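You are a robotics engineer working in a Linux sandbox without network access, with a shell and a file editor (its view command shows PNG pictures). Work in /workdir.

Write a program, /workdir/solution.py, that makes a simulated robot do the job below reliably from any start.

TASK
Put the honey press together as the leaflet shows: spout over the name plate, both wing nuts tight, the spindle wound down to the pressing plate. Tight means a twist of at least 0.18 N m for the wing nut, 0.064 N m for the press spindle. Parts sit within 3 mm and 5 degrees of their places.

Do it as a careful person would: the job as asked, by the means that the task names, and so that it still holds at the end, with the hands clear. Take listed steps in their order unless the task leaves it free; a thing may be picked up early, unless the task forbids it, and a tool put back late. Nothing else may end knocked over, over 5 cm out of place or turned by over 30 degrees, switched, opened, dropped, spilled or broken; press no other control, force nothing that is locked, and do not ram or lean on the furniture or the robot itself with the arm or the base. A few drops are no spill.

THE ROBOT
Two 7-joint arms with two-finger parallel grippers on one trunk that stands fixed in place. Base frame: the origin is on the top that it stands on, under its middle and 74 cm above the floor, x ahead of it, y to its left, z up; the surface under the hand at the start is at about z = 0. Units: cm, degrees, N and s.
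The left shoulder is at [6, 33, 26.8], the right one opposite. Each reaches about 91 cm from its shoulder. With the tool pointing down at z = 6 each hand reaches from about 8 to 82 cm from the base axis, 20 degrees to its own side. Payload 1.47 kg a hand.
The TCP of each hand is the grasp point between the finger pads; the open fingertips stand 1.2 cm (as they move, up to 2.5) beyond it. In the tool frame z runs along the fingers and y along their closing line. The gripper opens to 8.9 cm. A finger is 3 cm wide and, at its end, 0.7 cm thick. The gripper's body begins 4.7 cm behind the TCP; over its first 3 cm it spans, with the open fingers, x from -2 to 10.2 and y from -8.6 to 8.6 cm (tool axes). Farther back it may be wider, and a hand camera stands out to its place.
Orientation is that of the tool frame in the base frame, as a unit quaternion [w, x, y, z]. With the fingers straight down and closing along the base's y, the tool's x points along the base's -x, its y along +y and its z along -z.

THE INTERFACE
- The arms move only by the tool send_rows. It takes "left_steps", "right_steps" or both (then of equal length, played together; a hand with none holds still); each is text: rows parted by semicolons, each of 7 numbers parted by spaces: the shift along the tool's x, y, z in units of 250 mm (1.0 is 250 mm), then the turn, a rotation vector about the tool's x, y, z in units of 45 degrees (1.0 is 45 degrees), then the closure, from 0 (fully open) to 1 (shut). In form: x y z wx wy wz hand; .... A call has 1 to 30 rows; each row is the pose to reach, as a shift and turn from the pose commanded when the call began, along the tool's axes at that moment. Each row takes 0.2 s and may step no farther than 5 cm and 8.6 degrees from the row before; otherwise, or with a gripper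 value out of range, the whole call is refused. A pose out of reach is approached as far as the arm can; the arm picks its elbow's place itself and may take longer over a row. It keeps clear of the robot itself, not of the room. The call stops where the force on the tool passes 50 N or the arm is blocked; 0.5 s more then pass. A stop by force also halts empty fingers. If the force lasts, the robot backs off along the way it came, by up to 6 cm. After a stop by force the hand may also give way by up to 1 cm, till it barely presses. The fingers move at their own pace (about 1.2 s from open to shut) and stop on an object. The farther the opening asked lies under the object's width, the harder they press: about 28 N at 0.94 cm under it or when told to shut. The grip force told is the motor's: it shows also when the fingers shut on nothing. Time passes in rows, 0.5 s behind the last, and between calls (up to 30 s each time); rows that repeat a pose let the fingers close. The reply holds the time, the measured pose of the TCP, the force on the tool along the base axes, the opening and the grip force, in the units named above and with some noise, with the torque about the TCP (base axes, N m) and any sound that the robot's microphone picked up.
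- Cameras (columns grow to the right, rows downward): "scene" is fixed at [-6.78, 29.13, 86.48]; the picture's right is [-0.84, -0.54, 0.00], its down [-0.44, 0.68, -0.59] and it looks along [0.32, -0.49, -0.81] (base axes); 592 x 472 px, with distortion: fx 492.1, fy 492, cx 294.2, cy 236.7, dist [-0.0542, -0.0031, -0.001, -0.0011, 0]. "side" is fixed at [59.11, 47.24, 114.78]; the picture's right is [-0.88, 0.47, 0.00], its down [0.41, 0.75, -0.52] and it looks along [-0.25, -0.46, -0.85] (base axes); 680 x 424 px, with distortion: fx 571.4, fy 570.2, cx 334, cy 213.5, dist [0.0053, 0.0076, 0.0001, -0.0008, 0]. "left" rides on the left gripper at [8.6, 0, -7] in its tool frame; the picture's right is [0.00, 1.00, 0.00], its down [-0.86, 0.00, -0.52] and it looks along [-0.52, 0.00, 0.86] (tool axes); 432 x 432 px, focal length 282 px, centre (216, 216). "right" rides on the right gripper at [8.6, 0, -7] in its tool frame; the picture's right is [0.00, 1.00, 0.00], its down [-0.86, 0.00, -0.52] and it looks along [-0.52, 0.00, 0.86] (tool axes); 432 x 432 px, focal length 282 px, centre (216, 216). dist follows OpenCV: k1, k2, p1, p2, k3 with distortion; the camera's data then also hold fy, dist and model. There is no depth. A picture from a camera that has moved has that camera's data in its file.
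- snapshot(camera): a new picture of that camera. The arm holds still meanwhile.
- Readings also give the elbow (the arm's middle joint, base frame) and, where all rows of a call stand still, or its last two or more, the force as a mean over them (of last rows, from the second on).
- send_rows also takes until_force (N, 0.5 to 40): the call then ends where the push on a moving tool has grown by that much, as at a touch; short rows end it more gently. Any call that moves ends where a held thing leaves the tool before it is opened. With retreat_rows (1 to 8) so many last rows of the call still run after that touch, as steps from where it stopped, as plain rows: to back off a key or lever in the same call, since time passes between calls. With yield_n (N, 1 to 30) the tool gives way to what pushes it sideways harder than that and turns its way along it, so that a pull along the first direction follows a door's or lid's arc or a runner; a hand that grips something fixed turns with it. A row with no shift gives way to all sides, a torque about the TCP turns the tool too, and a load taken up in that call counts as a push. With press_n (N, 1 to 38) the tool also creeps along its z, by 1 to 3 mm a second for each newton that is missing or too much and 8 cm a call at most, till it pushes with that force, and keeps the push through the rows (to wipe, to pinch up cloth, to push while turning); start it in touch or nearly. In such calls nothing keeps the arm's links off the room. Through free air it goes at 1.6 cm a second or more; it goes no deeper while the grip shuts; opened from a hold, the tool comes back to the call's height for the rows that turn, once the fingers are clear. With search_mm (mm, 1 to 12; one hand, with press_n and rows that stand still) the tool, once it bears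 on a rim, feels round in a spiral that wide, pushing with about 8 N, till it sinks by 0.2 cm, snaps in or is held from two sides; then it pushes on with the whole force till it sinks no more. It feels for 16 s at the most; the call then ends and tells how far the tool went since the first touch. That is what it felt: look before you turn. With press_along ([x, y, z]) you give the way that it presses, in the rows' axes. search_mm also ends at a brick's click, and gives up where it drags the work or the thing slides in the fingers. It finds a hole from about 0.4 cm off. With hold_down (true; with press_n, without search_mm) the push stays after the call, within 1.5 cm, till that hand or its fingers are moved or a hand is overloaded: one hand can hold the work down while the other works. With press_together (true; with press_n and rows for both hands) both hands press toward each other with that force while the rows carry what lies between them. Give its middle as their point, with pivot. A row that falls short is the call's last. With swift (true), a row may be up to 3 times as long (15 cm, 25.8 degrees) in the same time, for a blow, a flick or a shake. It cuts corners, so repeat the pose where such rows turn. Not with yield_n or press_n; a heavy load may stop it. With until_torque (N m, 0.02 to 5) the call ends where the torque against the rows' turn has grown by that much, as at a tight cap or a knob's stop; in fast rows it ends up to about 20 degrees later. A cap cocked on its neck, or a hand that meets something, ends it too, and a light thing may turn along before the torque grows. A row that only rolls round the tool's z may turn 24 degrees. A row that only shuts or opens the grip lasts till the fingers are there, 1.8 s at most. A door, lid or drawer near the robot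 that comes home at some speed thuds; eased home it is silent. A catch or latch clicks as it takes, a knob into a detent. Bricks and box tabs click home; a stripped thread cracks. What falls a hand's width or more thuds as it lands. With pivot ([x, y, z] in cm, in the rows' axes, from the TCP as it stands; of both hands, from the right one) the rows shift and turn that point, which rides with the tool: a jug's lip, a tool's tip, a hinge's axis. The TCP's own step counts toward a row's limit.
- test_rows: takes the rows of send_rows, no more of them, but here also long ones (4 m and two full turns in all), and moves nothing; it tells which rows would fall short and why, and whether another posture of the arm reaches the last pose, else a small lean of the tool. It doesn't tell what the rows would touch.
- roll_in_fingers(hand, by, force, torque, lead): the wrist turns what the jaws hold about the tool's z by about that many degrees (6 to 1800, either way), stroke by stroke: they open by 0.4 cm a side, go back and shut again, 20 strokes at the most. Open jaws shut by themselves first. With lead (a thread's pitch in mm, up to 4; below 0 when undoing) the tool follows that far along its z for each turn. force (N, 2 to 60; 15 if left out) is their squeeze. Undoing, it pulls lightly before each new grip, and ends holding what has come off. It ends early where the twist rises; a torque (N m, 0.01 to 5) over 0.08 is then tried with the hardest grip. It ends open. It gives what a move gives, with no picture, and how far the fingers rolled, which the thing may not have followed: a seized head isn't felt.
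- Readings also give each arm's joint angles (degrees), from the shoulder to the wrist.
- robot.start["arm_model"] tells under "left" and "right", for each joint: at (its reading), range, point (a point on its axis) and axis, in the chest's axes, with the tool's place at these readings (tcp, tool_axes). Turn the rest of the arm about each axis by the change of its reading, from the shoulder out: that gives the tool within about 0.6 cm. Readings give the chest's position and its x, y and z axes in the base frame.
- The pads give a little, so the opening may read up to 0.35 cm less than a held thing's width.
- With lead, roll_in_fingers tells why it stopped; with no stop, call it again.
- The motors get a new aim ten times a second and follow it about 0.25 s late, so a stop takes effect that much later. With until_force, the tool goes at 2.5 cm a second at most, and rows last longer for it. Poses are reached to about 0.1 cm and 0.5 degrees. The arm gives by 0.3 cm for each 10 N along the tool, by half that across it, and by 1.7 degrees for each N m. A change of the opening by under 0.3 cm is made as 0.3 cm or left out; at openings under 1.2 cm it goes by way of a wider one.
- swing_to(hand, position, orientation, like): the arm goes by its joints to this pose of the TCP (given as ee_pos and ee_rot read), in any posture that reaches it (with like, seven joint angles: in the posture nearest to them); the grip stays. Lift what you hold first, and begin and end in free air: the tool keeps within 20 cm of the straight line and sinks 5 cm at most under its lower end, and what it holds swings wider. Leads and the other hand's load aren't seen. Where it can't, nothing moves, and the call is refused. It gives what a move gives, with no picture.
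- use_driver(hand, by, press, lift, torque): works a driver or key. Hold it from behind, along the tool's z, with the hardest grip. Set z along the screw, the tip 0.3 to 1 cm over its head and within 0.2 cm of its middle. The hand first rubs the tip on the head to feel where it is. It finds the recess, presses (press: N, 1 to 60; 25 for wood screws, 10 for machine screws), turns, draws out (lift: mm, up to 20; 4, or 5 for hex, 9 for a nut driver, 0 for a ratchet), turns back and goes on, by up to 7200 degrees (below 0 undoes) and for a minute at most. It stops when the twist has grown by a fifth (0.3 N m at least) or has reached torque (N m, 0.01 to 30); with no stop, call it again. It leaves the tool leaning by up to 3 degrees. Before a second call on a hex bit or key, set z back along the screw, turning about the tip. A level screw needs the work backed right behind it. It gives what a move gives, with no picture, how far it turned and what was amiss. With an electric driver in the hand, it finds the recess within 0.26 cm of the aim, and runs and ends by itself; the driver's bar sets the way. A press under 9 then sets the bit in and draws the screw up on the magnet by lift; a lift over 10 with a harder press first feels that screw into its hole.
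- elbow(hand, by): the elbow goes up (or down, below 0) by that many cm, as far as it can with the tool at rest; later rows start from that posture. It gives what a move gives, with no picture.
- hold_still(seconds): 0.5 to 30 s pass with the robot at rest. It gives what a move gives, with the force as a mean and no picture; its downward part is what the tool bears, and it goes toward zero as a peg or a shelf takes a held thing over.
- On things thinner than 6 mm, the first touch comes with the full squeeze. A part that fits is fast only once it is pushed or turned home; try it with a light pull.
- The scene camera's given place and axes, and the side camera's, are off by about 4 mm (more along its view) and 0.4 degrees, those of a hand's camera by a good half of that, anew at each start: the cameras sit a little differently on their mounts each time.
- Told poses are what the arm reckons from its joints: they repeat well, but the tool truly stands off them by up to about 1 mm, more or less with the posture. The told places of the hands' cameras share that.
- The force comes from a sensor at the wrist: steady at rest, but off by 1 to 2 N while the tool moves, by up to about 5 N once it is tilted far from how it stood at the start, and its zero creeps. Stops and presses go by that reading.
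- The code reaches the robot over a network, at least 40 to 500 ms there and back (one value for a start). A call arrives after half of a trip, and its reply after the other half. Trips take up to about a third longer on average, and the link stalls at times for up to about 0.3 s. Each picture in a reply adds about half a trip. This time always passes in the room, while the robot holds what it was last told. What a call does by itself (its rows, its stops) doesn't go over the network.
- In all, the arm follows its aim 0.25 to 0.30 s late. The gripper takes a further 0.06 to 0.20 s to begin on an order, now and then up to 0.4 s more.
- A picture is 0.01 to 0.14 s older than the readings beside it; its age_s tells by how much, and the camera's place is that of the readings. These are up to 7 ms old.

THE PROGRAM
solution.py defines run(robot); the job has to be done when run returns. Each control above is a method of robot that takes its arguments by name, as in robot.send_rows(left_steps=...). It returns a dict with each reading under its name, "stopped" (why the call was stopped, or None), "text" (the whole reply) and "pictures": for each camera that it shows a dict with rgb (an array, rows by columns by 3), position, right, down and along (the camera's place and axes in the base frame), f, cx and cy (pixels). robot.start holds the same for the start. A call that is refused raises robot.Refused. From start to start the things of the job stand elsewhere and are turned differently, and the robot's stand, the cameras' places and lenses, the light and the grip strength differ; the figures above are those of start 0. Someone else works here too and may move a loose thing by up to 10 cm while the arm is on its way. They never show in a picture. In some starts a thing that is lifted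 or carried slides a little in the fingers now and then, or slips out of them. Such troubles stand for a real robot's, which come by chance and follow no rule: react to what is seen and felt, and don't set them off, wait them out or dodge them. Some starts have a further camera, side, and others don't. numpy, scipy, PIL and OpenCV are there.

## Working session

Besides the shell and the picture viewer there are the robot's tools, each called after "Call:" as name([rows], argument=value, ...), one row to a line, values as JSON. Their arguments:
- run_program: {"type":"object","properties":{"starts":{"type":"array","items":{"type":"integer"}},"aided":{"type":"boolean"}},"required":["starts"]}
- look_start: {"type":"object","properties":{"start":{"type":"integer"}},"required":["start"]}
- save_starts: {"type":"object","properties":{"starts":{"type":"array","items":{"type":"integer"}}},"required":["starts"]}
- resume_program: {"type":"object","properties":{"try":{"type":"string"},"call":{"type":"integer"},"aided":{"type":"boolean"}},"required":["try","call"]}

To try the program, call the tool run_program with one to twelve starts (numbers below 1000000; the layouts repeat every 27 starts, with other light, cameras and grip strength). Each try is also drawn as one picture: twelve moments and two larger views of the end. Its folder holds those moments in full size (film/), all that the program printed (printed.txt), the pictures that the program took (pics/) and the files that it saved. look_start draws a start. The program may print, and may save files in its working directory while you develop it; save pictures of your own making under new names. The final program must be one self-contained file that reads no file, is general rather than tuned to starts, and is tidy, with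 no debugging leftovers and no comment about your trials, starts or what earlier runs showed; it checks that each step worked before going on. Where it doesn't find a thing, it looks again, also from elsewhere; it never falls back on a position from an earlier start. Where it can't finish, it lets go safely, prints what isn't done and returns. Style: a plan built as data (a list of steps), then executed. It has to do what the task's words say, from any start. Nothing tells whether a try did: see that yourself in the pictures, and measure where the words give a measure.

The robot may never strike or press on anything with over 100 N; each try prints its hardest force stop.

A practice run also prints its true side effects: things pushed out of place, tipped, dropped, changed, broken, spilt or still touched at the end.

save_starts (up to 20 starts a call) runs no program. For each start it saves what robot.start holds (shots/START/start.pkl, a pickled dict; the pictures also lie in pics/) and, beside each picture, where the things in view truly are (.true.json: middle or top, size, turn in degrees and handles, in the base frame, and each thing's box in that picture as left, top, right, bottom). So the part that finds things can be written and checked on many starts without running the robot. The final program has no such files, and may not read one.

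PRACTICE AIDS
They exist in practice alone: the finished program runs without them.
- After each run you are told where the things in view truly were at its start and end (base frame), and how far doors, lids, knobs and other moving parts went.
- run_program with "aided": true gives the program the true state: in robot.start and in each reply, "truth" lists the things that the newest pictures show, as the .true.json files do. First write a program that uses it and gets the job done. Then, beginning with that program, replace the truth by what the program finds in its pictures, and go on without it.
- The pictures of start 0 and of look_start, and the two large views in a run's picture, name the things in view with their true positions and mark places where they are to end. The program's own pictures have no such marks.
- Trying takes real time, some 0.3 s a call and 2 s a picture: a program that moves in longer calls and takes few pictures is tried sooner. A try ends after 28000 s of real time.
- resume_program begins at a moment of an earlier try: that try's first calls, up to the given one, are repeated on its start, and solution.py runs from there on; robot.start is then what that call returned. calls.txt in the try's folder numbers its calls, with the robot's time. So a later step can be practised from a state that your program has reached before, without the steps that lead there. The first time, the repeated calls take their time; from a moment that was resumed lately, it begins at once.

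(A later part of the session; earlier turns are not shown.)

```bash
cd /workdir && cat src/80_job.py src/90_plan.py
```

```text
# ---------------------------------------------------------------------------- the work

@dataclass
class Thread:
    pitch: float
    end: float          # the height of the part when it is wound down
    twist: float        # N m to which it is tightened
    period: float       # the turn after which it offers the same grip
    grip: Grip


@dataclass
class Seat:
    """A part's place in the frame's axes; for a threaded part, the place where the thread takes."""
    at: np.ndarray
    yaws: tuple         # the turns that it may have there
    entry: float        # how far above its place it first meets the press
    below: str = None   # the part that it is lined up with, if that is not the frame
    thread: Thread = None

    def place(self, poses, yaw):
        """The place in the base frame, given the poses of the frame and of what is on it."""
        T = poses['frame'] @ self.at
        x, y, _ = apply(poses[self.below], np.array([0, 0, self.entry])) if self.below else T[:3, 3]
        return standing(x, y, T[2, 3], heading(T) + yaw)

    def holds(self, T, slack=1.0):
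        """Whether a part at the pose T, in the frame's axes, sits in this place or on its thread."""
        if self.thread:
            head = apply(T, np.array([0, 0, self.thread.grip.at[2, 3] - 1.5]))
            return math.dist(head[:2], self.at[:2, 3]) < 0.9 and self.thread.end - 0.5 < T[2, 3] < self.at[2, 3] + 0.4 and lean(T) < 12
        x, y, z = (T[:3, 3] - self.at[:3, 3]) / slack
        turned = 0 if self.yaws == ANY else min(abs(wrap(heading(T) - yaw)) for yaw in self.yaws)
        return math.hypot(x, y) < 0.27 and -0.4 < z < 0.25 and lean(T) < 3.5 * slack and turned < 3 * slack


ANY = tuple(range(0, 360, 30))
NUT = Thread(0.125, SHOULDER + BAR_TOP, 0.26, 180, Grip(pinch((0, 0, 1.9), 90, 0, 0.45, 0.33), 0.33, 5.4))
SCREW = Thread(0.6, 12.25, 0.14, 60, Grip(pinch((0, 0, 8.4), 30, 0, 1.0, 4.7), 4.7, 6.6))
SEATS = {
    'pan': Seat(shift(z=BASE_TOP), (180,), 0.5),
    'basket': Seat(shift(z=BASE_TOP + PAN_FLOOR), ANY, 0.7, 'pan'),
    'plate': Seat(shift(z=BASE_TOP + PAN_FLOOR + COMB_TOP), ANY, 2.8, 'basket'),
    'bar': Seat(shift(z=SHOULDER), (90, -90), 2.5),
    'nut 1': Seat(shift(0, -POST, STUD_TOP - 0.2), ANY, 0.2, None, NUT),
    'nut 2': Seat(shift(0, POST, STUD_TOP - 0.2), ANY, 0.2, None, NUT),
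    'spindle': Seat(shift(z=SHOULDER + BUSH_TOP - 0.6), ANY, 0.6, 'bar', SCREW),
}
HOVER = 0.5         # the gap at which a part is lined up
FIRST_TURN = 45     # a threaded part is turned by so much before it is let go
EASY, AWKWARD, HOPELESS = 5, 16, 60     # what the errands cost that bring a part to its seat
SNUG = 0.06         # N m from which on a thread is turned in small steps


@dataclass
class Errand:
    """An arm's routes to a grip on a part. With stages, the part passes these poses to another
    place on the table; without, it goes to its seat."""
    arm: Arm
    grip: Grip
    routes: list
    cost: float
    stages: tuple = ()
    sequel: float = 0.0     # what the errands will cost that have to follow it

    @property
    def total(self):
        return self.cost + self.sequel


class Job:
    """The steps of the work. Each raises a Setback unless it sees or feels that it has worked."""

    def __init__(self, robot):
        self.bench = Bench()
        self.mover = Mover(robot, self.bench)
        self.scout, self.poses = Scout(self.mover), self.bench.poses
        self.missed = []    # the errands that have failed since the last one that worked
        self.upset = False  # whether a step has failed since the table was last looked over

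    def prepare(self):
        for arm in self.mover.arms:
            arm.move(shift(z=max(0, 38 - arm.tool[2, 3])) @ arm.tool)
        self.scout.survey()
        self.scout.name_plate()

    # ---- choosing what to do with a part

    def ways_on(self, name, load):
        """The routes that bring a held part down to its seat."""
        seat = SEATS[name]
        place = seat.place(self.poses, 0)
        stages = [(seat.entry + HOVER, 0), (0, 0)] + [(0, -FIRST_TURN), (11, -FIRST_TURN)] * bool(seat.thread)
        return [Route([place @ standing(0, 0, z, yaw + more) @ inverse(load) for z, more in stages], 0, yaw) for yaw in seat.yaws]

    def picks(self, arm, name, grips, goals):
        """The arm's routes to those of the grips that leave the hand room at one of the goals; best first."""
        def misses(grip):
            return sum(errand.arm is arm and apart(errand.grip.at, grip.at)[1] < 15 for errand in self.missed)

        T, found = self.scout.pose_of(name), []
        grips = [replace(grip, cost=grip.cost + 3 * misses(grip)) for grip in grips if misses(grip) < 2]
        rise = lifted(T, bulk(kind_of(name)), self.bench.travel_height()) @ inverse(T)
        for opening in sorted({grip.opening for grip in grips}):
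            group = sorted((grip for grip in grips if grip.opening == opening), key=lambda grip: grip.cost)
            openings = opening, min(grip.width for grip in group)
            gaps = self.mover.room(arm, [opening]).route_gap(
                [[shift(z=4) @ grip.entry(T), grip.entry(T), T @ grip.at] for grip in group], 1)
            room, routes, taken = self.mover.room(arm, openings, [name]), [], set()
            for k in np.argsort([grip.cost for grip in group] + crowding(gaps)):
                grip = group[k]
                if gaps[k] >= 0 and grip.at[:3, :3].tobytes() not in taken:
                    gap = room.hand_gap(np.array(goals) @ grip.at).max()
                    if gap >= 0:
                        taken.add(grip.at[:3, :3].tobytes())
                        routes.append(Route([rise @ grip.entry(T), grip.entry(T), T @ grip.at, rise @ T @ grip.at],
                                            grip.cost + crowding(gap), grip))
            found += self.mover.plan(arm, routes, openings, [name])
        return sorted(found, key=lambda route: route.cost)

    def errand(self, name, grips, goals, complete):
        """The best errand with one of the grips, if any. complete(arm, grip, picks) plans on from one grip's picks."""
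        for arm in self.mover.arms if goals else ():
            picks, found = self.picks(arm, name, grips, goals), []
            for grip in list(dict.fromkeys(pick.choice for pick in picks))[:8]:
                own = [pick for pick in picks if pick.choice is grip]
                if all(own[0].cost + 1.5 < errand.cost for errand in found):
                    found += filter(None, [complete(arm, grip, own)])
            if found:
                return min(found, key=lambda errand: errand.cost)
        return None

    def errand_to_seat(self, name, grips):
        def complete(arm, grip, picks):
            load = inverse(grip.at)
            puts = self.mover.plan(arm, self.ways_on(name, load), (grip.opening, grip.width), [name], (name, load, picks[0].posture))
            return puts and Errand(arm, grip, picks, picks[0].cost + puts[0].cost)

        return self.errand(name, grips, [SEATS[name].place(self.poses, yaw) for yaw in SEATS[name].yaws], complete)

    def errand_to_spot(self, name, grips, spots):
        """The part is lifted no higher than it needs to be, and carried in a straight line."""
        T, carries = self.poses[name], []
        for lift in (2.5, 6, 12, 20):
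            ways = [(shift(z=lift) @ T, shift(z=lift + max(0, T[2, 3] - goal[2, 3])) @ goal, goal) for goal, _ in spots]
            gaps = self.bench.part_gap(name, sampled([way[:2] for way in ways], 2, 30), table=True).min(1)
            carries += [(way, cost + lift / 3) for way, (_, cost), gap in zip(ways, spots, gaps) if gap > 0.5]

        def complete(arm, grip, picks):
            room = self.mover.room(arm, (grip.opening, grip.width), [name])
            gaps = room.hand_gap(np.array([way for way, _ in carries]).reshape(-1, 4, 4) @ grip.at).reshape(-1, 3).min(1)
            costs = [cost + grip.cost for _, cost in carries] + crowding(gaps)
            away = grip.at @ shift(z=-grip.back)
            routes = [Route([*picks[0].corners[2:5], *(np.array(way) @ grip.at), way[-1] @ away, shift(z=16) @ way[-1] @ away],
                            cost + grip.cost, way) for way, cost in (carries[k] for k in np.argsort(costs) if gaps[k] >= 0)]
            routes = self.mover.plan(arm, routes[:60] + routes[60::len(routes) // 100 + 1], (grip.opening, grip.width), [name])
            return routes and Errand(arm, grip, [route for route in routes if route.choice is routes[0].choice],
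                                     routes[0].cost, routes[0].choice, EASY)

        return self.errand(name, grips, [goal for goal, _ in spots] if carries else [], complete)

    def free_spots(self, name, attitudes):
        """Poses on the table for a part, with costs: better if they are near, in the open and of an earlier attitude."""
        T, steps = self.poses[name], np.arange(-42, 43, 3)
        here = apply(T, bulk(kind_of(name))[:, :3]).mean(0)
        places = np.array([(here[0] + x, here[1] + y, 1.0) for x in steps for y in steps if 15 < here[0] + x < 53 and here[1] + y < 26])
        room = np.min([solid.distance(places) for solid in self.bench.solids([name])[1:] + self.scout.robot], 0)
        costs = np.linalg.norm(places - here, axis=1) / 6 + np.maximum(10 - room, 0) * 0.6 \
            + np.maximum(self.bench.corner[1] + 18 - places[:, 1], 0) / 5
        best, spots = [], []
        for k in np.argsort(costs):
            if len(best) < 9 and all(math.dist(places[k], places[j]) > 4 + len(best) / 2 for j in best):
                best.append(k)
        for rank, attitude in enumerate(attitudes):
            attitude = turn('z', heading(T) - heading(attitude)) @ pose(axes=attitude[:3, :3])
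            corners = np.concatenate([solid.corners for solid in shape_of(name, attitude)])
            attitude = shift(*-corners.mean(0)[:2], -corners[:, 2].min()) @ attitude
            spots += [(standing(*places[k, :2], 0, yaw) @ attitude, costs[k] + 0.3 * rank + abs(yaw) / 90)
                      for k in best for yaw in range(-120, 121, 30)]
        gaps = self.bench.part_gap(name, np.array([goal for goal, _ in spots]))
        return [spot for spot, gap in zip(spots, gaps) if gap > 1]

    def awkwardness(self, name, T):
        """A quick guess at the cost of taking a part again that is left lying at T, with the press built up."""
        grips = righting_grips(kind_of(name), T) if lean(T) > 55 else []
        if not grips:
            return 0
        room = self.mover.room(self.mover.arms[0], [grips[0].opening], [name])
        room.solids.append(box((-6, 6), (-10, 10), (0, 18), at=self.poses['frame']))
        gaps = room.route_gap([[shift(z=16) @ T @ grip.at, T @ grip.at] for grip in grips], 4)
        return min([10] + [grip.cost + crowding(gap) for grip, gap in zip(grips, gaps) if gap >= 0])

    @contextlib.contextmanager
    def built_up(self, name, T):
        """Supposes for a while that a part is at T and that the parts before it are on the press."""
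        now = dict(self.poses)
        for part in itertools.takewhile(lambda part: part != name, SEATS):
            self.poses[part] = SEATS[part].place(self.poses, SEATS[part].yaws[0])
        self.poses[name] = T
        try:
            yield
        finally:
            self.poses.update(now)

    def errand_onward(self, name):
        """An errand that brings a part to its seat or, if it must stand for that, sets it upright."""
        kind, T = kind_of(name), self.poses[name]
        if lean(T) < 25:
            return self.errand_to_seat(name, upright_grips(kind))
        if kind == 'spindle':
            return self.errand_to_seat(name, righting_grips(kind, T))
        return self.errand_to_spot(name, righting_grips(kind, T), self.free_spots(name, nearly_upright(kind, T)))

    def cost_from(self, name, T):
        """What it will cost to bring a part from the pose T to the built-up press."""
        if lean(T) > 25 and not righting_grips(kind_of(name), T):
            return AWKWARD - 1
        with self.built_up(name, T):
            errand = self.errand_onward(name)
        return errand.total if errand else HOPELESS

    def errand_aside(self, name):
        """An errand that brings a part out into the open, to where it is easy to go on with it."""
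        kind, T, found = kind_of(name), self.poses[name], []
        for grips, attitudes in shifts(kind, T):
            spots = [(goal, cost + max(self.awkwardness(name, rest) for rest in resting(kind, goal)))
                     for goal, cost in self.free_spots(name, attitudes) if apart(T, goal)[0] > 4 or apart(T, goal)[1] > 25]
            for _ in range(5):
                errand = self.errand_to_spot(name, grips, spots)
                if not errand:
                    break
                tried = errand.stages[-1]
                found.append(replace(errand, sequel=max(self.cost_from(name, rest) for rest in resting(kind, tried))))
                if found[-1].sequel < AWKWARD:
                    break
                spots = [(goal, cost + found[-1].sequel / 6 * (apart(tried, goal)[0] < 8) * (1 + 2 * (apart(tried, goal)[1] < 50)))
                         for goal, cost in spots]
            if any(errand.sequel < HOPELESS for errand in found):
                break
        return min(found, key=lambda errand: errand.total, default=None)

    def next_errand(self, name):
        return self.errand_onward(name) or self.errand_aside(name)

    # ---- taking and putting down

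    def above(self, name, grip):
        """The tool pose with the fingertips just over a part, on the way to a grip."""
        T = self.poses[name]
        top = max(solid.corners[:, 2].max() for solid in shape_of(name, T))
        tips = apply(grip.entry(T), finger_spheres(grip.opening)[:, :3])[:, 2].min()
        return shift(z=top + 1.5 - tips) @ grip.entry(T)

    def lower(self, arm, goal):
        if arm.feel(goal) > 0.3:
            raise Setback(f'something is in the way of the {arm.side} hand')

    def clasp(self, arm, name, grip):
        arm.open(0)
        arm.rest()
        if not grip.holds(arm.opening):
            raise Setback(f'the fingers did not close on the {kind_of(name)}')

    def take(self, name, errand):
        arm, grip, routes = errand.arm, errand.grip, errand.routes
        if arm not in self.scout.calibrated:
            self.scout.calibrate(arm)
            routes = [replace(route, straight=False) for route in routes]
        arm.open(grip.opening)
        self.mover.start(arm, routes)
        for _ in range(2):
            self.scout.refit(name, [arm.picture()], (0.3, 0.3, 0.06, 0.3, 0.3, 3))
            self.lower(arm, self.above(name, grip))
        arm.move(self.above(name, grip), exact=True)
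        self.lower(arm, grip.entry(self.poses[name]))
        if grip.beside:
            self.lower(arm, self.poses[name] @ grip.at)
        self.clasp(arm, name, grip)
        arm.held, arm.load, arm.grip = name, inverse(grip.at), grip

    def let_go(self, arm):
        self.poses[arm.held], arm.held = arm.tool @ arm.load, None
        arm.open(arm.grip.opening)
        if arm.grip.back:
            arm.move(arm.aim @ shift(z=-arm.grip.back), step=1)
        self.mover.rise(arm)

    def set_down(self, arm, goal):
        """Lowers the held part to its pose on the table, by feel, and lets it go."""
        goal = goal @ inverse(arm.load)
        if arm.feel(shift(z=1) @ goal) < 0.3:
            arm.feel(shift(z=-0.5) @ goal, 0.1, 3)
        self.let_go(arm)

    def run_errand(self, name, errand):
        self.missed.append(errand)
        self.take(name, errand)
        if errand.stages:
            for stage in errand.stages[:-1]:
                errand.arm.move(stage @ errand.grip.at, step=2)
            self.set_down(errand.arm, errand.stages[-1])
        else:
            self.put_on(errand.arm)
        self.missed.clear()

    def clear_way(self, name):
        """Moves a small part aside now if the built-up press would leave it harder to take."""
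        for _ in range(3):
            self.scout.inspect(name)
            with self.built_up(name, self.poses[name]):
                later = self.next_errand(name)
            now = (not later or later.total > AWKWARD) and self.errand_aside(name)
            if not now or later and later.total + 6 * later.grip.rough < max(0.8 * now.total, now.sequel + 4):
                return
            self.run_errand(name, now)

    # ---- putting parts on the press

    def line_up(self, arm, yaw):
        """Brings the held part just over its place, going by pictures that show them both."""
        seat = SEATS[arm.held]
        for _ in range(5):
            view = arm.picture()
            self.scout.in_hand(arm, view)
            place = seat.place(self.scout.see_press([view], 0.12, seat.below), yaw)
            hover = shift(z=seat.entry + HOVER) @ place
            distance, angle = apart(hover, arm.tool @ arm.load)
            if distance > 2:
                self.lower(arm, shift(z=1) @ hover @ inverse(arm.load))
            arm.move(hover @ inverse(arm.load), step=0.5, exact=True)
            if distance < 0.25 and angle < 1.5:
                break
        return place

    def press(self, arm, force, unloaded):
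        """The options for a call that presses straight down; unloaded is the reading in free air."""
        return {'press_n': float(np.clip(force + unloaded[2], 1, 15)), 'press_along': (-arm.tool[2, :3]).tolist()}

    def insert(self, arm, place, search):
        """Lowers the lined-up part; tells whether it went home, or for a thread, whether it holds."""
        seat, hover, unloaded = SEATS[arm.held], arm.tool, arm.reading('force')

        def height():
            return (arm.tool @ arm.load)[2, 3] - place[2, 3]

        def sink():
            arm.feel(shift(z=-0.4 - height()) @ arm.tool, 0.07 if seat.thread else 0.14, 4)

        sink()
        if search and (seat.thread or height() > 0.25):
            arm.send([np.zeros(6)] * 2, search_mm=4, **self.press(arm, 6, unloaded))
            sink()
        if seat.thread:
            arm.orbit((arm.tool @ arm.load)[:3, 3], FIRST_TURN, 0, 5, **self.press(arm, 5, unloaded))
            arm.rest()
            home = height() < 0.3 and arm.feel(shift(z=0.8) @ arm.tool, 0.07, 4) > 0.35
        else:
            home = height() < 0.25
        if not home:
            arm.feel(shift(z=hover[2, 3] - arm.tool[2, 3]) @ arm.tool, 0.2, 8)
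            arm.move(hover)
        return home

    def put_on(self, arm):
        name = arm.held
        self.mover.rise(arm)
        self.scout.in_hand(arm, arm.picture())
        yaw = self.mover.go(arm, self.ways_on(name, arm.load), (arm.opening, arm.grip.opening)).choice
        self.scout.offered[name] = SEATS[name].place(self.poses, yaw)
        if not any(self.insert(arm, self.line_up(arm, yaw), search) for search in (False, True, True)):
            raise Setback(f'the {kind_of(name)} does not go into its place')
        self.let_go(arm)
        self.scout.offered[name] = self.poses[name]

    def sits(self, name):
        """Looks at a part from two sides, and tells whether it sits in its place."""
        seat = SEATS[name]
        self.scout.mounted.discard(name)
        views = self.scout.inspect(name)
        if apart(self.poses['frame'] @ seat.at, self.poses[name])[0] > 4:
            self.scout.offered.pop(name, None)
            return False
        self.scout.offered[name] = self.poses[name]
        frame = self.scout.see_press(views, 0.3)['frame']
        self.scout.move_press(frame)
        T = inverse(frame) @ self.poses[name]
        if seat.holds(T):
            level = standing(*seat.at[:2, 3], T[2, 3], heading(T)) if seat.thread else levelled(T, seat.at[2, 3])
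            self.poses[name] = self.poses['frame'] @ level
            self.scout.mounted.add(name)
            del self.scout.offered[name]
        return seat.holds(T)

    def mount(self, name):
        """Brings a part to its place, or starts it on its thread; by way of the table if need be."""
        for tries in itertools.count():
            if self.sits(name):
                return
            errand = tries < 5 and self.next_errand(name)
            if not errand:
                raise Setback(f'there is no way to get the {kind_of(name)} to its place')
            self.run_errand(name, errand)

    # ---- threads

    def reach_round(self, name):
        """Brings a hand over a threaded part and finds its axis from both ends of a stroke.

        Gives the arm and the part's heading at which a stroke ends.
        """
        thread, T = SEATS[name].thread, self.poses[name]
        grip, (x, y, z) = thread.grip, T[:3, 3]
        routes = [Route([standing(x, y, height, yaw - turned) @ grip.at
                         for height, turned in ((z, 0), (z, 95), (thread.end, 190))], 0, yaw - 185) for yaw in ANY]
        arm = self.mover.arms[0]
        arm.open(grip.opening)
        route = self.mover.go(arm, routes, (grip.opening, grip.width), [name])
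        self.lower(arm, shift(z=2.5) @ route.corners[2])
        views = [arm.picture()]
        arm.roll(180)
        views.append(arm.picture())
        T = self.scout.refit(name, views, (0.2, 0.2, 0.1, 0.3, 0.3, 10))
        ahead = 185 - (route.choice + 185 - heading(T)) % thread.period
        self.poses[name] = standing(*T[:3, 3], route.choice + ahead)
        arm.roll(5 - ahead)
        arm.move(shift(z=2) @ self.poses[name] @ grip.at, exact=True)
        self.lower(arm, self.poses[name] @ grip.at)
        return arm, route.choice

    def screw_down(self, name):
        """Turns a started part stroke by stroke, and in small steps where its twist has begun to rise."""
        thread, (arm, last) = SEATS[name].thread, self.reach_round(name)
        grip, small_steps = thread.grip, 2

        def ahead():
            return wrap(heading(self.poses[name]) - last - 90) + 90

        def screw(angle, **options):
            before, T = heading(arm.tool), self.poses[name]
            reply = arm.orbit(T[:3, 3], angle, thread.pitch, **options)
            turned = wrap(before - heading(arm.tool) - 90) + 90
            self.poses[name] = self.scout.offered[name] = shift(z=-thread.pitch * turned / 360) @ T @ turn('z', -turned)
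            return reply

        while self.poses[name][2, 3] > thread.end - 0.35:
            arm.move(self.poses[name] @ grip.at, exact=True)
            arm.rest()
            free = arm.reading('ft_torque')[2]
            self.clasp(arm, name, grip)
            for _ in range(70):
                if ahead() <= 3:
                    break
                if small_steps:
                    screw(3)
                    arm.rest()
                    twist = arm.reading('ft_torque')[2] - free
                    if twist >= thread.twist:
                        arm.open(grip.opening)
                        return self.mover.rise(arm)
                    small_steps -= twist < SNUG
                elif screw(ahead(), until_torque=SNUG)['stopped']:
                    small_steps = 8
            arm.open(grip.opening)
            arm.roll(-180)
            self.poses[name] = self.poses[name] @ turn('z', 180)
        raise Setback(f'the {kind_of(name)} does not get tight')

    def wind(self, name):
        """Winds a started part down until it is tight, and looks whether it is all the way down."""
        if name not in self.scout.mounted:
            self.mount(name)
        self.scout.mounted.discard(name)
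        self.scout.offered[name] = self.poses[name]
        self.screw_down(name)
        if not self.sits(name) or self.poses[name][2, 3] > SEATS[name].thread.end + 0.25:
            raise Setback(f'the {kind_of(name)} is not wound down')

    def review(self):
        """Looks whether all parts are still in their places."""
        _, views = self.scout.close_views('plate', 32)
        frame = self.scout.see_press(views, 0.3)['frame']
        for name, seat in SEATS.items():
            fit = fit_pose(views, SHAPES[kind_of(name)], self.poses[name], (0.1, 0.1, 0.1, 0.3, 0.3, 2), (8, 4, 2),
                           self.scout.hiders(views, [name]))
            if fit.count > FEW and (fit.support < FIRM or not seat.holds(inverse(frame) @ fit.pose, 1.6)):
                raise Setback(f'the {kind_of(name)} has left its place')

    # ---- setbacks

    def clear_hands(self):
        """Puts down what is held, opens the fingers and lifts the hands."""
        for arm in self.mover.arms:
            arm.rest(1.5)
            if arm.opening < 0.15:
                arm.held = None
            if arm.held:
                T = self.poses[arm.held]
                back = [(T, -3 if arm.held == 'spindle' and lean(T) < 25 else 5)] if T[2, 3] < 1.5 else []
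                routes = [Route([goal @ inverse(arm.load)], cost, goal) for goal, cost in back + self.free_spots(arm.held, [T])]
                self.scout.offered.pop(arm.held, None)
                self.set_down(arm, self.mover.go(arm, routes, (arm.opening, arm.grip.opening)).choice)
            if arm.reading('grasp_force') > 5:
                arm.open(np.clip(arm.opening + 1, 2.6, WIDEST))
            self.mover.rise(arm)

    def recover(self):
        self.clear_hands()
        if 'frame' in self.poses:
            self.scout.survey()
        self.upset = False


# ---------------------------------------------------------------------------- the plan

@dataclass
class Step:
    title: str
    action: object
    parts: tuple = ()
    attempts: int = 10
    needed: bool = True


PLAN = [
    Step('find the press and its parts', Job.prepare),
    Step('see that the first wing nut stays within reach', Job.clear_way, ('nut 1',), 4, False),
    Step('see that the second wing nut stays within reach', Job.clear_way, ('nut 2',), 4, False),
    Step('see that the spindle stays within reach', Job.clear_way, ('spindle',), 4, False),
    Step('set the drip pan in the frame, spout over the name plate', Job.mount, ('pan',)),
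    Step('stand the basket in the pan', Job.mount, ('basket',)),
    Step('lay the pressing plate in the basket', Job.mount, ('plate',)),
    Step('put the cross bar on the posts', Job.mount, ('bar',)),
    Step('start the first wing nut', Job.mount, ('nut 1',)),
    Step('tighten the first wing nut', Job.wind, ('nut 1',)),
    Step('start the second wing nut', Job.mount, ('nut 2',)),
    Step('tighten the second wing nut', Job.wind, ('nut 2',)),
    Step('start the spindle in the bar', Job.mount, ('spindle',)),
    Step('wind the spindle down to the plate', Job.wind, ('spindle',)),
    Step('look the press over', Job.review),
]


def carry_out(job, step):
    """Tries a step until it has worked; tells whether the work can go on."""
    for _ in range(step.attempts):
        try:
            if job.upset:
                job.recover()
            step.action(job, *step.parts)
            return True
        except Setback as setback:
            job.upset = True
            print(f'{step.title}: {setback}')
    return not step.needed


def run(robot):
    job = Job(robot)
    left = list(itertools.dropwhile(lambda step: carry_out(job, step), PLAN))
    with contextlib.suppress(Setback):
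        job.clear_hands()
    print('Not done: ' + '; '.join(step.title for step in left) if left else 'The honey press is assembled.')
```

```bash
cd /workdir && cat src/50_arm.py src/60_hands.py src/65_move.py
```

```text
# ---------------------------------------------------------------------------- driving the arms

class Arm:
    """One arm with its gripper and camera."""

    def __init__(self, robot, side, readings):
        self.robot, self.side, self.readings = robot, side, readings
        self.chain = Chain(robot.start['arm_model'][side], np.array(robot.start['chest position']))
        self.closure = 1 - self.reading('gripper_width') / WIDEST
        self.mount = np.zeros(6)            # how the camera truly sits, against what is told
        self.held, self.load = None, None   # the part in the fingers, and its pose in the tool's frame
        self.grip = None
        self.aim = self.tool                # the pose last commanded, from which the rows count

    def reading(self, name):
        return np.array(self.readings[f'{self.side}_{name}'], float)

    @property
    def tool(self):
        w, x, y, z = self.reading('ee_rot')
        return pose(self.reading('ee_pos'), Rotation.from_quat([x, y, z, w]).as_matrix())

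    @property
    def joints(self):
        return self.reading('joint angles')

    @property
    def opening(self):
        return float(self.reading('gripper_width'))

    def call(self, control, **arguments):
        try:
            reply = getattr(self.robot, control)(**arguments)
        except self.robot.Refused as refusal:
            raise Setback(f'{control} was refused: {refusal}') from None
        self.readings.update(reply)
        return reply

    def unhindered(self, reply):
        if reply['stopped']:
            raise Setback(f'the {self.side} arm was {reply["stopped"].split(";")[0]}')

    def send(self, rows, **options):
        """Sends rows, each a shift and a rotation vector along the tool's axes."""
        text = '; '.join(' '.join(f'{v:.5f}' for v in [*(row[:3] / 25), *(row[3:] / 45), np.clip(self.closure, 0, 1)])
                         for row in rows)
        aim = self.aim @ nudge(rows[-1])
        reply = self.call('send_rows', **{f'{self.side}_steps': text}, **options)
        distance, angle = apart(aim, self.tool)
        as_told = distance < 0.2 and angle < 1 and not reply['stopped'] and 'press_n' not in options
        self.aim = aim @ nudge(0.3 * difference(aim, self.tool)) if as_told else self.tool
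        return reply

    def glide(self, goal, step=3.0, **options):
        """Moves straight toward the goal; gives the last reply, which may tell of a stop."""
        while True:
            move = difference(self.aim, goal)
            count = max(1, math.ceil(max(np.linalg.norm(move[:3]) / step, np.linalg.norm(move[3:]) / 8)))
            rows = [move * k / count for k in range(1, min(count, 30) + 1)]
            aim = self.aim @ nudge(rows[-1])
            reply = self.send(rows, **options)
            if count <= 30 or reply['stopped'] or apart(self.tool, aim)[0] > 1 or apart(self.tool, aim)[1] > 3:
                return reply

    def move(self, goal, step=3.0, exact=False):
        """Moves straight to the goal, and with exact corrects what is left over."""
        for _ in range(3):
            self.unhindered(self.glide(goal, step))
            distance, angle = apart(self.tool, goal)
            if distance < (0.07 if exact else 0.3) and angle < (0.3 if exact else 1.2):
                return
        if distance > 0.3 or angle > 1.2:
            raise Setback(f'the {self.side} arm fell short')

    def feel(self, goal, step=1.0, force=6):
        """Moves straight toward the goal until it touches something; gives the way that is left."""
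        self.glide(goal, step, until_force=force)
        return apart(self.tool, goal)[0]

    def orbit(self, middle, angle, pitch, step=8, **options):
        """Turns the tool clockwise about the vertical through a point, sinking as on a thread."""
        tool, count = self.aim, math.ceil(angle / step)
        rows = []
        for part in np.arange(1, count + 1) / count * angle:
            goal = standing(*middle[:2], -pitch * part / 360, -part) @ shift(*-middle[:2]) @ tool
            rows.append(np.r_[difference(tool, goal)[:3], -part * tool[2, :3]])
        return self.send(rows, **options)

    def roll(self, angle):
        count = max(1, math.ceil(abs(angle) / 20))
        self.unhindered(self.send([np.r_[np.zeros(5), angle * k / count] for k in range(1, count + 1)]))

    def swing(self, posture):
        """Goes by the joints to a posture, in short pieces; tells whether the arm took that posture."""
        start = self.joints
        path = self.chain.frames(np.linspace(start, posture, 21))[:, 7]
        chord = np.linspace(path[0, :3, 3], path[-1, :3, 3], 21)
        reply = None
        if np.linalg.norm(path[:, :3, 3] - chord, axis=1).max() < 14 and path[:, 2, 3].min() > chord[:, 2].min() - 3 \
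                and np.all(np.abs(posture - start) < [90, 90, 90, 90, 150, 150, 150]):
            x, y, z, w = Rotation.from_matrix(path[-1, :3, :3]).as_quat()
            with contextlib.suppress(Setback):
                reply = self.call('swing_to', hand=self.side, position=path[-1, :3, 3].tolist(),
                                  orientation=[w, x, y, z], like=posture.tolist())
        if reply is None:
            return np.abs(posture - start).max() > 30 and self.swing((start + posture) / 2) and self.swing(posture)
        self.aim = self.tool
        self.unhindered(reply)
        return np.abs(self.joints - posture).max() < 12

    def open(self, width):
        self.closure = 1 - width / WIDEST
        self.send([np.zeros(6)])

    def rest(self, seconds=0.5):
        self.call('hold_still', seconds=seconds)

    def picture(self):
        self.rest()
        return View(self.call('snapshot', camera=self.side)['pictures'][self.side], self)



# ---------------------------------------------------------------------------- grips

@dataclass(eq=False)
class Grip:
    at: np.ndarray          # the tool's pose in the part's frame
    width: float            # of the part between the pads
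    opening: float          # of the jaws on the way in and out
    cost: float = 0.0
    beside: float = 0.0     # how far along its x the hand comes down before it slides to the grip
    back: float = 0.0       # how far it draws back along its z before it rises from the part
    rough: bool = False     # whether the part may turn in the jaws as they close

    def holds(self, opening):
        return opening > 0.2 if self.rough else abs(opening - self.width) < min(0.6, 0.1 + self.width / 5)

    def entry(self, T):
        return T @ self.at @ shift(self.beside)


def pinch(point, azimuth, tilt, depth, width):
    """The tool pose whose jaws close level along the azimuth and reach depth below the point.

    The tool leans by tilt about the closing line; above 0, its camera is on the upper side.
    """
    c, s = math.cos(math.radians(tilt)), abs(math.sin(math.radians(tilt)))
    from_tip = max((depth - 1.5 * s) / c, min(depth / (c + s), 0.6))
    aside = math.copysign(1.5 - (depth - from_tip * c) / s, tilt) if s > 1e-6 else 0.0
    return shift(*point) @ turn('z', azimuth - 90) @ DOWN @ turn('y', tilt) \
        @ shift(aside, 0, from_tip - fingertip(width))


TILTS = (0, 15, -15, 30)


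def wall_grips(radius, rim, depth, width, azimuths):
    return [Grip(pinch(apply(turn('z', a), np.array([radius, 0, rim - 0.5])), a + flip, tilt, depth - 0.5, width),
                 width, 2.6, abs(tilt) / 12) for a in azimuths for flip in (0, 180) for tilt in TILTS]


def upright_grips(kind):
    """The ways to hold a part that stands as it will in the press."""
    if kind == 'pan':
        return wall_grips(5.6, 3.0, 1.6, 0.4, [a for a in range(-150, 181, 15) if abs(a) > 25])
    if kind == 'basket':
        return [Grip(pinch((0, 0, z), a, tilt, 1.0, 8.6), 8.6, WIDEST, abs(tilt) / 12 + z - 5.8, beside)
                for a in range(0, 360, 20) for tilt in TILTS for z in (5.8, 7.0) for beside in (3.2, -3.2)]
    if kind == 'plate':
        return [Grip(pinch((0, 0, 3.8), a, tilt, 1.0, 2.2), 2.2, 4.2, abs(tilt) / 12)
                for a in range(0, 360, 20) for tilt in TILTS]
    if kind == 'bar':
        return [Grip(pinch((x, 0, 0.9), a, tilt, 0.65, 3.0), 3.0, 5.0, abs(tilt) / 6 + 2 * abs(x))
                for a in (90, -90) for x in (0, -3, 3) for tilt in TILTS]
    if kind == 'nut':
        return [Grip(pinch((0, 0, 0.9), a, tilt, 0.75, 1.8), 1.8, 3.2, abs(tilt) / 12) for a in (90, -90) for tilt in TILTS] \
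            + [Grip(pinch((0, 0, 1.9), a, tilt, 1.5, 4.0), 4.0, 5.2, 4 + abs(tilt) / 12) for a in (0, 180) for tilt in TILTS]
    return [Grip(pinch((0, 0, 8.4), a, tilt, 1.0 + abs(tilt) / 50, 4.8), 4.8, 6.6, abs(tilt) / 12)
            for a in range(30, 390, 60) for tilt in TILTS]


def righting_grips(kind, T):
    """The grips in which a part that lies on its side at the pose T can be turned upright."""
    back, along = inverse(T), heading(T @ turn('y', -90))
    if kind == 'spindle':
        return [Grip(back @ pinch(apply(T, np.array([0, 0, 8.35])), along + 90, tilt, depth, 4.7), 4.7, 6.4,
                     abs(tilt - 40) / 20 + 2 - depth) for tilt in (50, 40, 30, 15, 0) for depth in (2.0, 1.4)]
    if kind == 'nut' and abs(T[2, 0]) < 0.45:
        # The jaws take it from wing tip to wing tip, and follow its roll as far as the table lets them.
        middle, bank = apply(T, np.array([0, 0, 1.8])), 0.6 * math.atan(T[2, 0] / T[2, 1])
        deepest = middle[2] + 0.1 - 2.7 * abs(math.sin(bank))
        return [Grip(turn('z', math.degrees(bank)) @ back @ pinch(middle, along + side, tilt, depth, 4.0), 4.0, 5.2,
                     cost + abs(tilt) / 30 / depth + 4 * (min(deepest, 1.0) - depth))
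                for side, tilt, cost in ((-90, 0, 0), (-90, -10, 0), (-90, -20, 0), (-90, -30, 0), (90, 35, 0), (90, 50, 0), (90, 0, 6))
                for depth in {min(deepest, 1.0), min(deepest, 0.65)} if abs(tilt) < 15 or depth > 0.62]
    if kind == 'bar' and abs(T[2, 1]) > 0.9:
        return [Grip(back @ pinch(apply(T, np.array([0, 0, 1.2])) + [0, 0, 0.6], along + side, tilt, 0.6, 2.4), 2.4, 3.4,
                     abs(tilt) / 12, back=3) for side in (0, 180) for tilt in (0, 15, -15)]
    return []


def rough_grips(kind, T):
    """Grips on a part however it lies; best are those where the pads meet it at places that face each other."""
    solids, grips = SHAPES[kind], []
    middle = shift(*bulk(kind)[:, :3].mean(0))
    along = heading(T @ turn('y', -90)) if lean(T) > 25 else heading(T)
    for azimuth, tilt in itertools.product(range(0, 360, 15), (0, 15, -15, -30, 35, 50)):
        tool = middle @ pose(axes=(inverse(T) @ turn('z', along + azimuth) @ DOWN @ turn('y', tilt))[:3, :3])
        eye = (tool @ shift(z=-500))[:3, 3]
        x, y, z = apply(inverse(tool), np.concatenate([solid.edges(eye, 0.1)[0] for solid in solids])).T
        for aside, tips in itertools.product(np.arange(-3, 3.1, 0.5), z.min() + np.arange(0.6, 3.5, 0.3)):
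            between, well_on = (np.abs(x - aside) < 1.6) & (z < tips + 0.1), (np.abs(x - aside) < 1.2) & (z < tips - 0.3)
            if not well_on.any():
                continue
            low, high = y[between].min(), y[between].max()
            a, b = (np.c_[x, z][well_on & touches] for touches in (y < low + 0.06, y > high - 0.06))
            if len(a) and len(b) and high - low < 8.3:
                skew = np.linalg.norm(np.maximum(0, np.maximum(a.min(0) - b.max(0), b.min(0) - a.max(0)))) / (high - low)
                both = np.r_[a, b]
                cost = 8 * skew + np.linalg.norm(both.mean(0)) / 2 + 0.3 / (0.2 + np.ptp(both, axis=0).max()) \
                    + np.hypot(aside - both[:, 0].mean(), tips - 0.8 - both[:, 1].mean()) / 2 + abs(tilt) / 60
                ends = tool @ shift(aside, (low + high) / 2, tips)
                if skew < 0.6 and (T @ ends)[2, 3] > 0.1 + 1.5 * abs((T @ ends)[2, 0]):
                    grips.append(Grip(ends @ shift(z=-fingertip(high - low)), high - low,
                                      min(WIDEST, math.ceil(2 * (high - low + 0.8)) / 2), cost, rough=True))
    return grips


def nearly_upright(kind, T):
    """Attitudes in which a part that lay at T is let go so that it comes to stand; best first."""
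    return [turn('x', math.copysign(angle, T[2, 1])) for angle in ((35, 42, 49) if kind == 'bar' else (10, 20, 30))]


def shifts(kind, T):
    """Ways to bring a part elsewhere on the table, as grips and the attitudes to leave it in; best first."""
    level = nudge(np.r_[0, 0, 0, unit(np.cross(T[:3, 2], (0, 0, 1))) * (lean(T) - 86)]) @ T if lean(T) > 97 else T
    if lean(T) > 25:
        if kind != 'spindle':
            yield righting_grips(kind, T), nearly_upright(kind, T)
        yield righting_grips(kind, T), [level]
    elif kind == 'basket':
        yield wall_grips(4.03, 8.0, 2.1, 0.5, range(0, 360, 20)), [shift()]
    elif kind != 'spindle':
        yield upright_grips(kind), [shift()]
    yield rough_grips(kind, T), [level]


def resting(kind, T):
    """The poses in which a part may come to rest when it is let go at T."""
    if lean(T) < 55 and kind != 'spindle':
        return [levelled(T, 0)]
    if kind == 'nut' and abs(T[2, 0]) < 0.2:
        return [T @ turn('z', roll) for roll in (18, -18)]
    return [T]


def bulk(kind):
    """Spheres that enclose a part, for its clearance while it is carried."""
    def ring(radius, z, size):
        return [(radius * math.cos(a), radius * math.sin(a), z, size) for a in np.radians(np.arange(0, 360, 30))]

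    return np.array({
        'pan': ring(4.6, 1.5, 1.7) + [(0, 0, 1.5, 1.6), (7.9, 0, 1.0, 1.0)],
        'basket': ring(3.0, 1.5, 1.7) + ring(3.0, 4, 1.7) + ring(3.0, 6.5, 1.7),
        'plate': ring(3.0, 0.6, 1.1) + [(0, 0, 1.2, 1.3)],
        'bar': [(x, 0, 1.0, 1.7) for x in np.linspace(-8.5, 8.5, 11)],
        'nut': [(0, 0, 0.8, 1.1), (1.3, 0, 1.4, 1.0), (-1.3, 0, 1.4, 1.0)],
        'spindle': ring(1.6, 8.4, 1.1) + [(0, 0, z, 0.7) for z in np.linspace(0.6, 7, 7)]}[kind])
# ---------------------------------------------------------------------------- moving about

PARKED = {'left': np.array([-10.0, -20, 0, 95, 0, 105, 0]), 'right': np.array([-8.0, -50, 8, 95, 0, 105, 0])}


class NoRoom(Setback):
    """The arm cannot get there and keep clear of the room."""


def kind_of(name):
    return name.split()[0]


def shape_of(name, T):
    return placed(SHAPES[kind_of(name)], T)


def lifted(T, spheres, height):
    """A pose raised, if need be, until the spheres that ride with it are above a height."""
    return shift(z=max(0, height - np.min(apply(T, spheres[:, :3])[:, 2] - spheres[:, 3]))) @ T


class Bench:
    """What is known of the room: the table's corner between two walls, the things and the clutter.

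    Until it has been seen, the walls are taken to be as near as the arms allow, and the back of
    the table to be full of tall things.
    """

    def __init__(self):
        self.corner = np.array([64.0, -47.0])
        self.clutter = [box((45, 200), (-200, 200), (0, 28))]
        self.poses = {}

    def things(self, without=()):
        return self.clutter + [solid for name, T in self.poses.items() if name not in without for solid in shape_of(name, T)]

    def travel_height(self):
        """The height above which the hand and its load clear the press."""
        return 3 + max([STUD_TOP + 1.2] + [solid.corners[:, 2].max() for name, T in self.poses.items()
                                           if name != 'leaflet' for solid in shape_of(name, T)])

    def solids(self, without=(), floor=0):
        x, y = self.corner
        return [box((-40, 200), (-200, 200), (-50, floor)), box((x, 300), (-300, 300), (0, 300)),
                box((-300, 300), (-300, y), (0, 300))] + self.things(without)

    def part_gap(self, name, poses, table=False):
        """How far a part stays from all else, in each of an array of poses."""
        spheres = bulk(kind_of(name))
        gaps = room_gap(carried(poses.reshape(-1, 4, 4), spheres), spheres[:, 3], self.solids([name])[not table:])
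        return gaps.reshape(poses.shape[:-2])


class Mover:
    """Takes one arm at a time to where it is needed, while the other is parked.

    The hand travels high, and goes straight down to its work and straight up from it.
    """

    def __init__(self, robot, bench):
        readings = dict(robot.start)
        self.bench = bench
        self.arms = [Arm(robot, side, readings) for side in ('right', 'left')]

    def other(self, arm):
        return self.arms[1 - self.arms.index(arm)]

    def rest_of_robot(self, arm, posture):
        other = self.other(arm)
        return np.concatenate([beads(*piece) for piece in MAST]
                              + [other.chain.column, other.chain.body(posture, WIDEST) + [0, 0, 0, 2.5]])

    def room(self, arm, openings, without=()):
        """The room for work. A part may turn a little in the fingers, and use up half of the hand's margin."""
        return Room(self.bench.solids([*without, arm.held]), self.rest_of_robot(arm, PARKED[self.other(arm).side]),
                    openings, HAND_MARGIN / (2 if arm.held else 1))

    def travel(self, arm, held, load, openings=None, parked=True):
        """The room for travel with a part at the pose load in the hand."""
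        spheres = bulk(kind_of(held)) if held else np.zeros((0, 4))
        spheres[:, :3] = apply(load if held else np.eye(4), spheres[:, :3])
        other = self.other(arm)
        return Room(self.bench.solids([held], floor=10), self.rest_of_robot(arm, PARKED[other.side] if parked else other.joints),
                    openings or (arm.opening,), TRAVEL_MARGIN, spheres)

    def rise(self, arm):
        up = lifted(arm.tool, self.travel(arm, arm.held, arm.load).hand, self.bench.travel_height())
        if apart(arm.tool, up)[0] > 0.5:
            arm.unhindered(arm.glide(up, step=2))

    def swing(self, arm, posture, room):
        for tilt in (20, 70, 70) if arm.held else (180, 180):
            way = arm.chain.way(arm.joints, posture, room, tilt)
            if way and all(arm.swing(q) for q in way):
                return
        raise NoRoom(f'there is no clear way for the {arm.side} arm')

    def park(self, arm):
        if np.abs(arm.joints - PARKED[arm.side]).max() > 12:
            self.rise(arm)
            self.swing(arm, PARKED[arm.side], self.travel(arm, arm.held, arm.load, parked=False))

    def plan(self, arm, routes, openings=None, without=(), carrying=None):
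        """The routes that this arm can run, best first. Each gains two corners at the height for
        travel: one well clear of the walls, and one straight above its beginning.

        With carrying, a (part, load, posture), the plan is for a later moment.
        """
        if not routes:
            return []
        if carrying is None:
            self.rise(arm)
        held, load, posture = carrying or (arm.held, arm.load, arm.joints)
        travel, height = self.travel(arm, held, load, openings), self.bench.travel_height()
        tops = np.array([lifted(route.corners[0], travel.hand, height) for route in routes])
        entries = np.array([shift(-x, y) @ tops for x in (0, 2) for y in (0, 2)])
        first = np.argmax([travel.hand_gap(tools) >= 0 for tools in entries], 0)
        routes = [Route([entries[first[k], k], tops[k], *route.corners], route.cost, route.choice)
                  for k, route in enumerate(routes)]
        routes = solve(arm.chain, posture, routes, self.room(arm, openings or (arm.opening,), without), travel)
        return [route for route in routes if not held or route.straight or route.posture[5] * posture[5] > 0]

    def start(self, arm, routes):
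        """Brings the arm above the beginning of the first planned route that it can get to."""
        self.park(self.other(arm))
        tried, before = [], arm.joints
        for route in routes:
            if len(tried) < 6 and all(np.abs(route.posture - posture).max() > 25 for posture in tried):
                tried.append(route.posture)
                with contextlib.suppress(NoRoom):
                    if route.straight and np.abs(arm.joints - before).max() < 3:
                        arm.move(route.corners[0])
                    else:
                        self.swing(arm, route.posture, self.travel(arm, arm.held, arm.load))
                    arm.move(route.corners[1])
                    return route
        raise NoRoom(f'the {arm.side} arm has no room')

    def go(self, arm, routes, openings=None, without=()):
        return self.start(arm, self.plan(arm, routes, openings, without))

    def look(self, arm, point, distances, tilts, azimuths, spots=None, without=()):
        """Takes a picture of a point. The choices are dicts of value: cost; spots should be in sight."""
        routes = []
        for (distance, a), (tilt, b), (azimuth, c) in itertools.product(distances.items(), tilts.items(), azimuths.items()):
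            tool = viewpoint(point, azimuth, tilt, distance)
            hidden = 0 if spots is None else np.mean(concealed((tool @ CAMERA)[:3, 3], spots, self.bench.things(without)))
            routes.append(Route([tool], a + b + c + 8 * hidden))
        arm.move(self.go(arm, routes).corners[-1], step=2)
        return arm.picture()


def viewpoint(point, azimuth, tilt, distance):
    """The tool pose that shows a point a little above the picture's middle, clear of the fingers."""
    sight = np.array([-math.sin(math.radians(24)), 0, math.cos(math.radians(24))])
    return shift(*point) @ turn('z', azimuth + 180) @ DOWN @ turn('y', tilt) @ shift(*-(CAMERA[:3, 3] + distance * sight))


def around(azimuth):
    """Azimuths to choose from, with their costs."""
    return {azimuth + aside: abs(aside) / 25 for aside in (0, 30, -30, 60, -60)}
```

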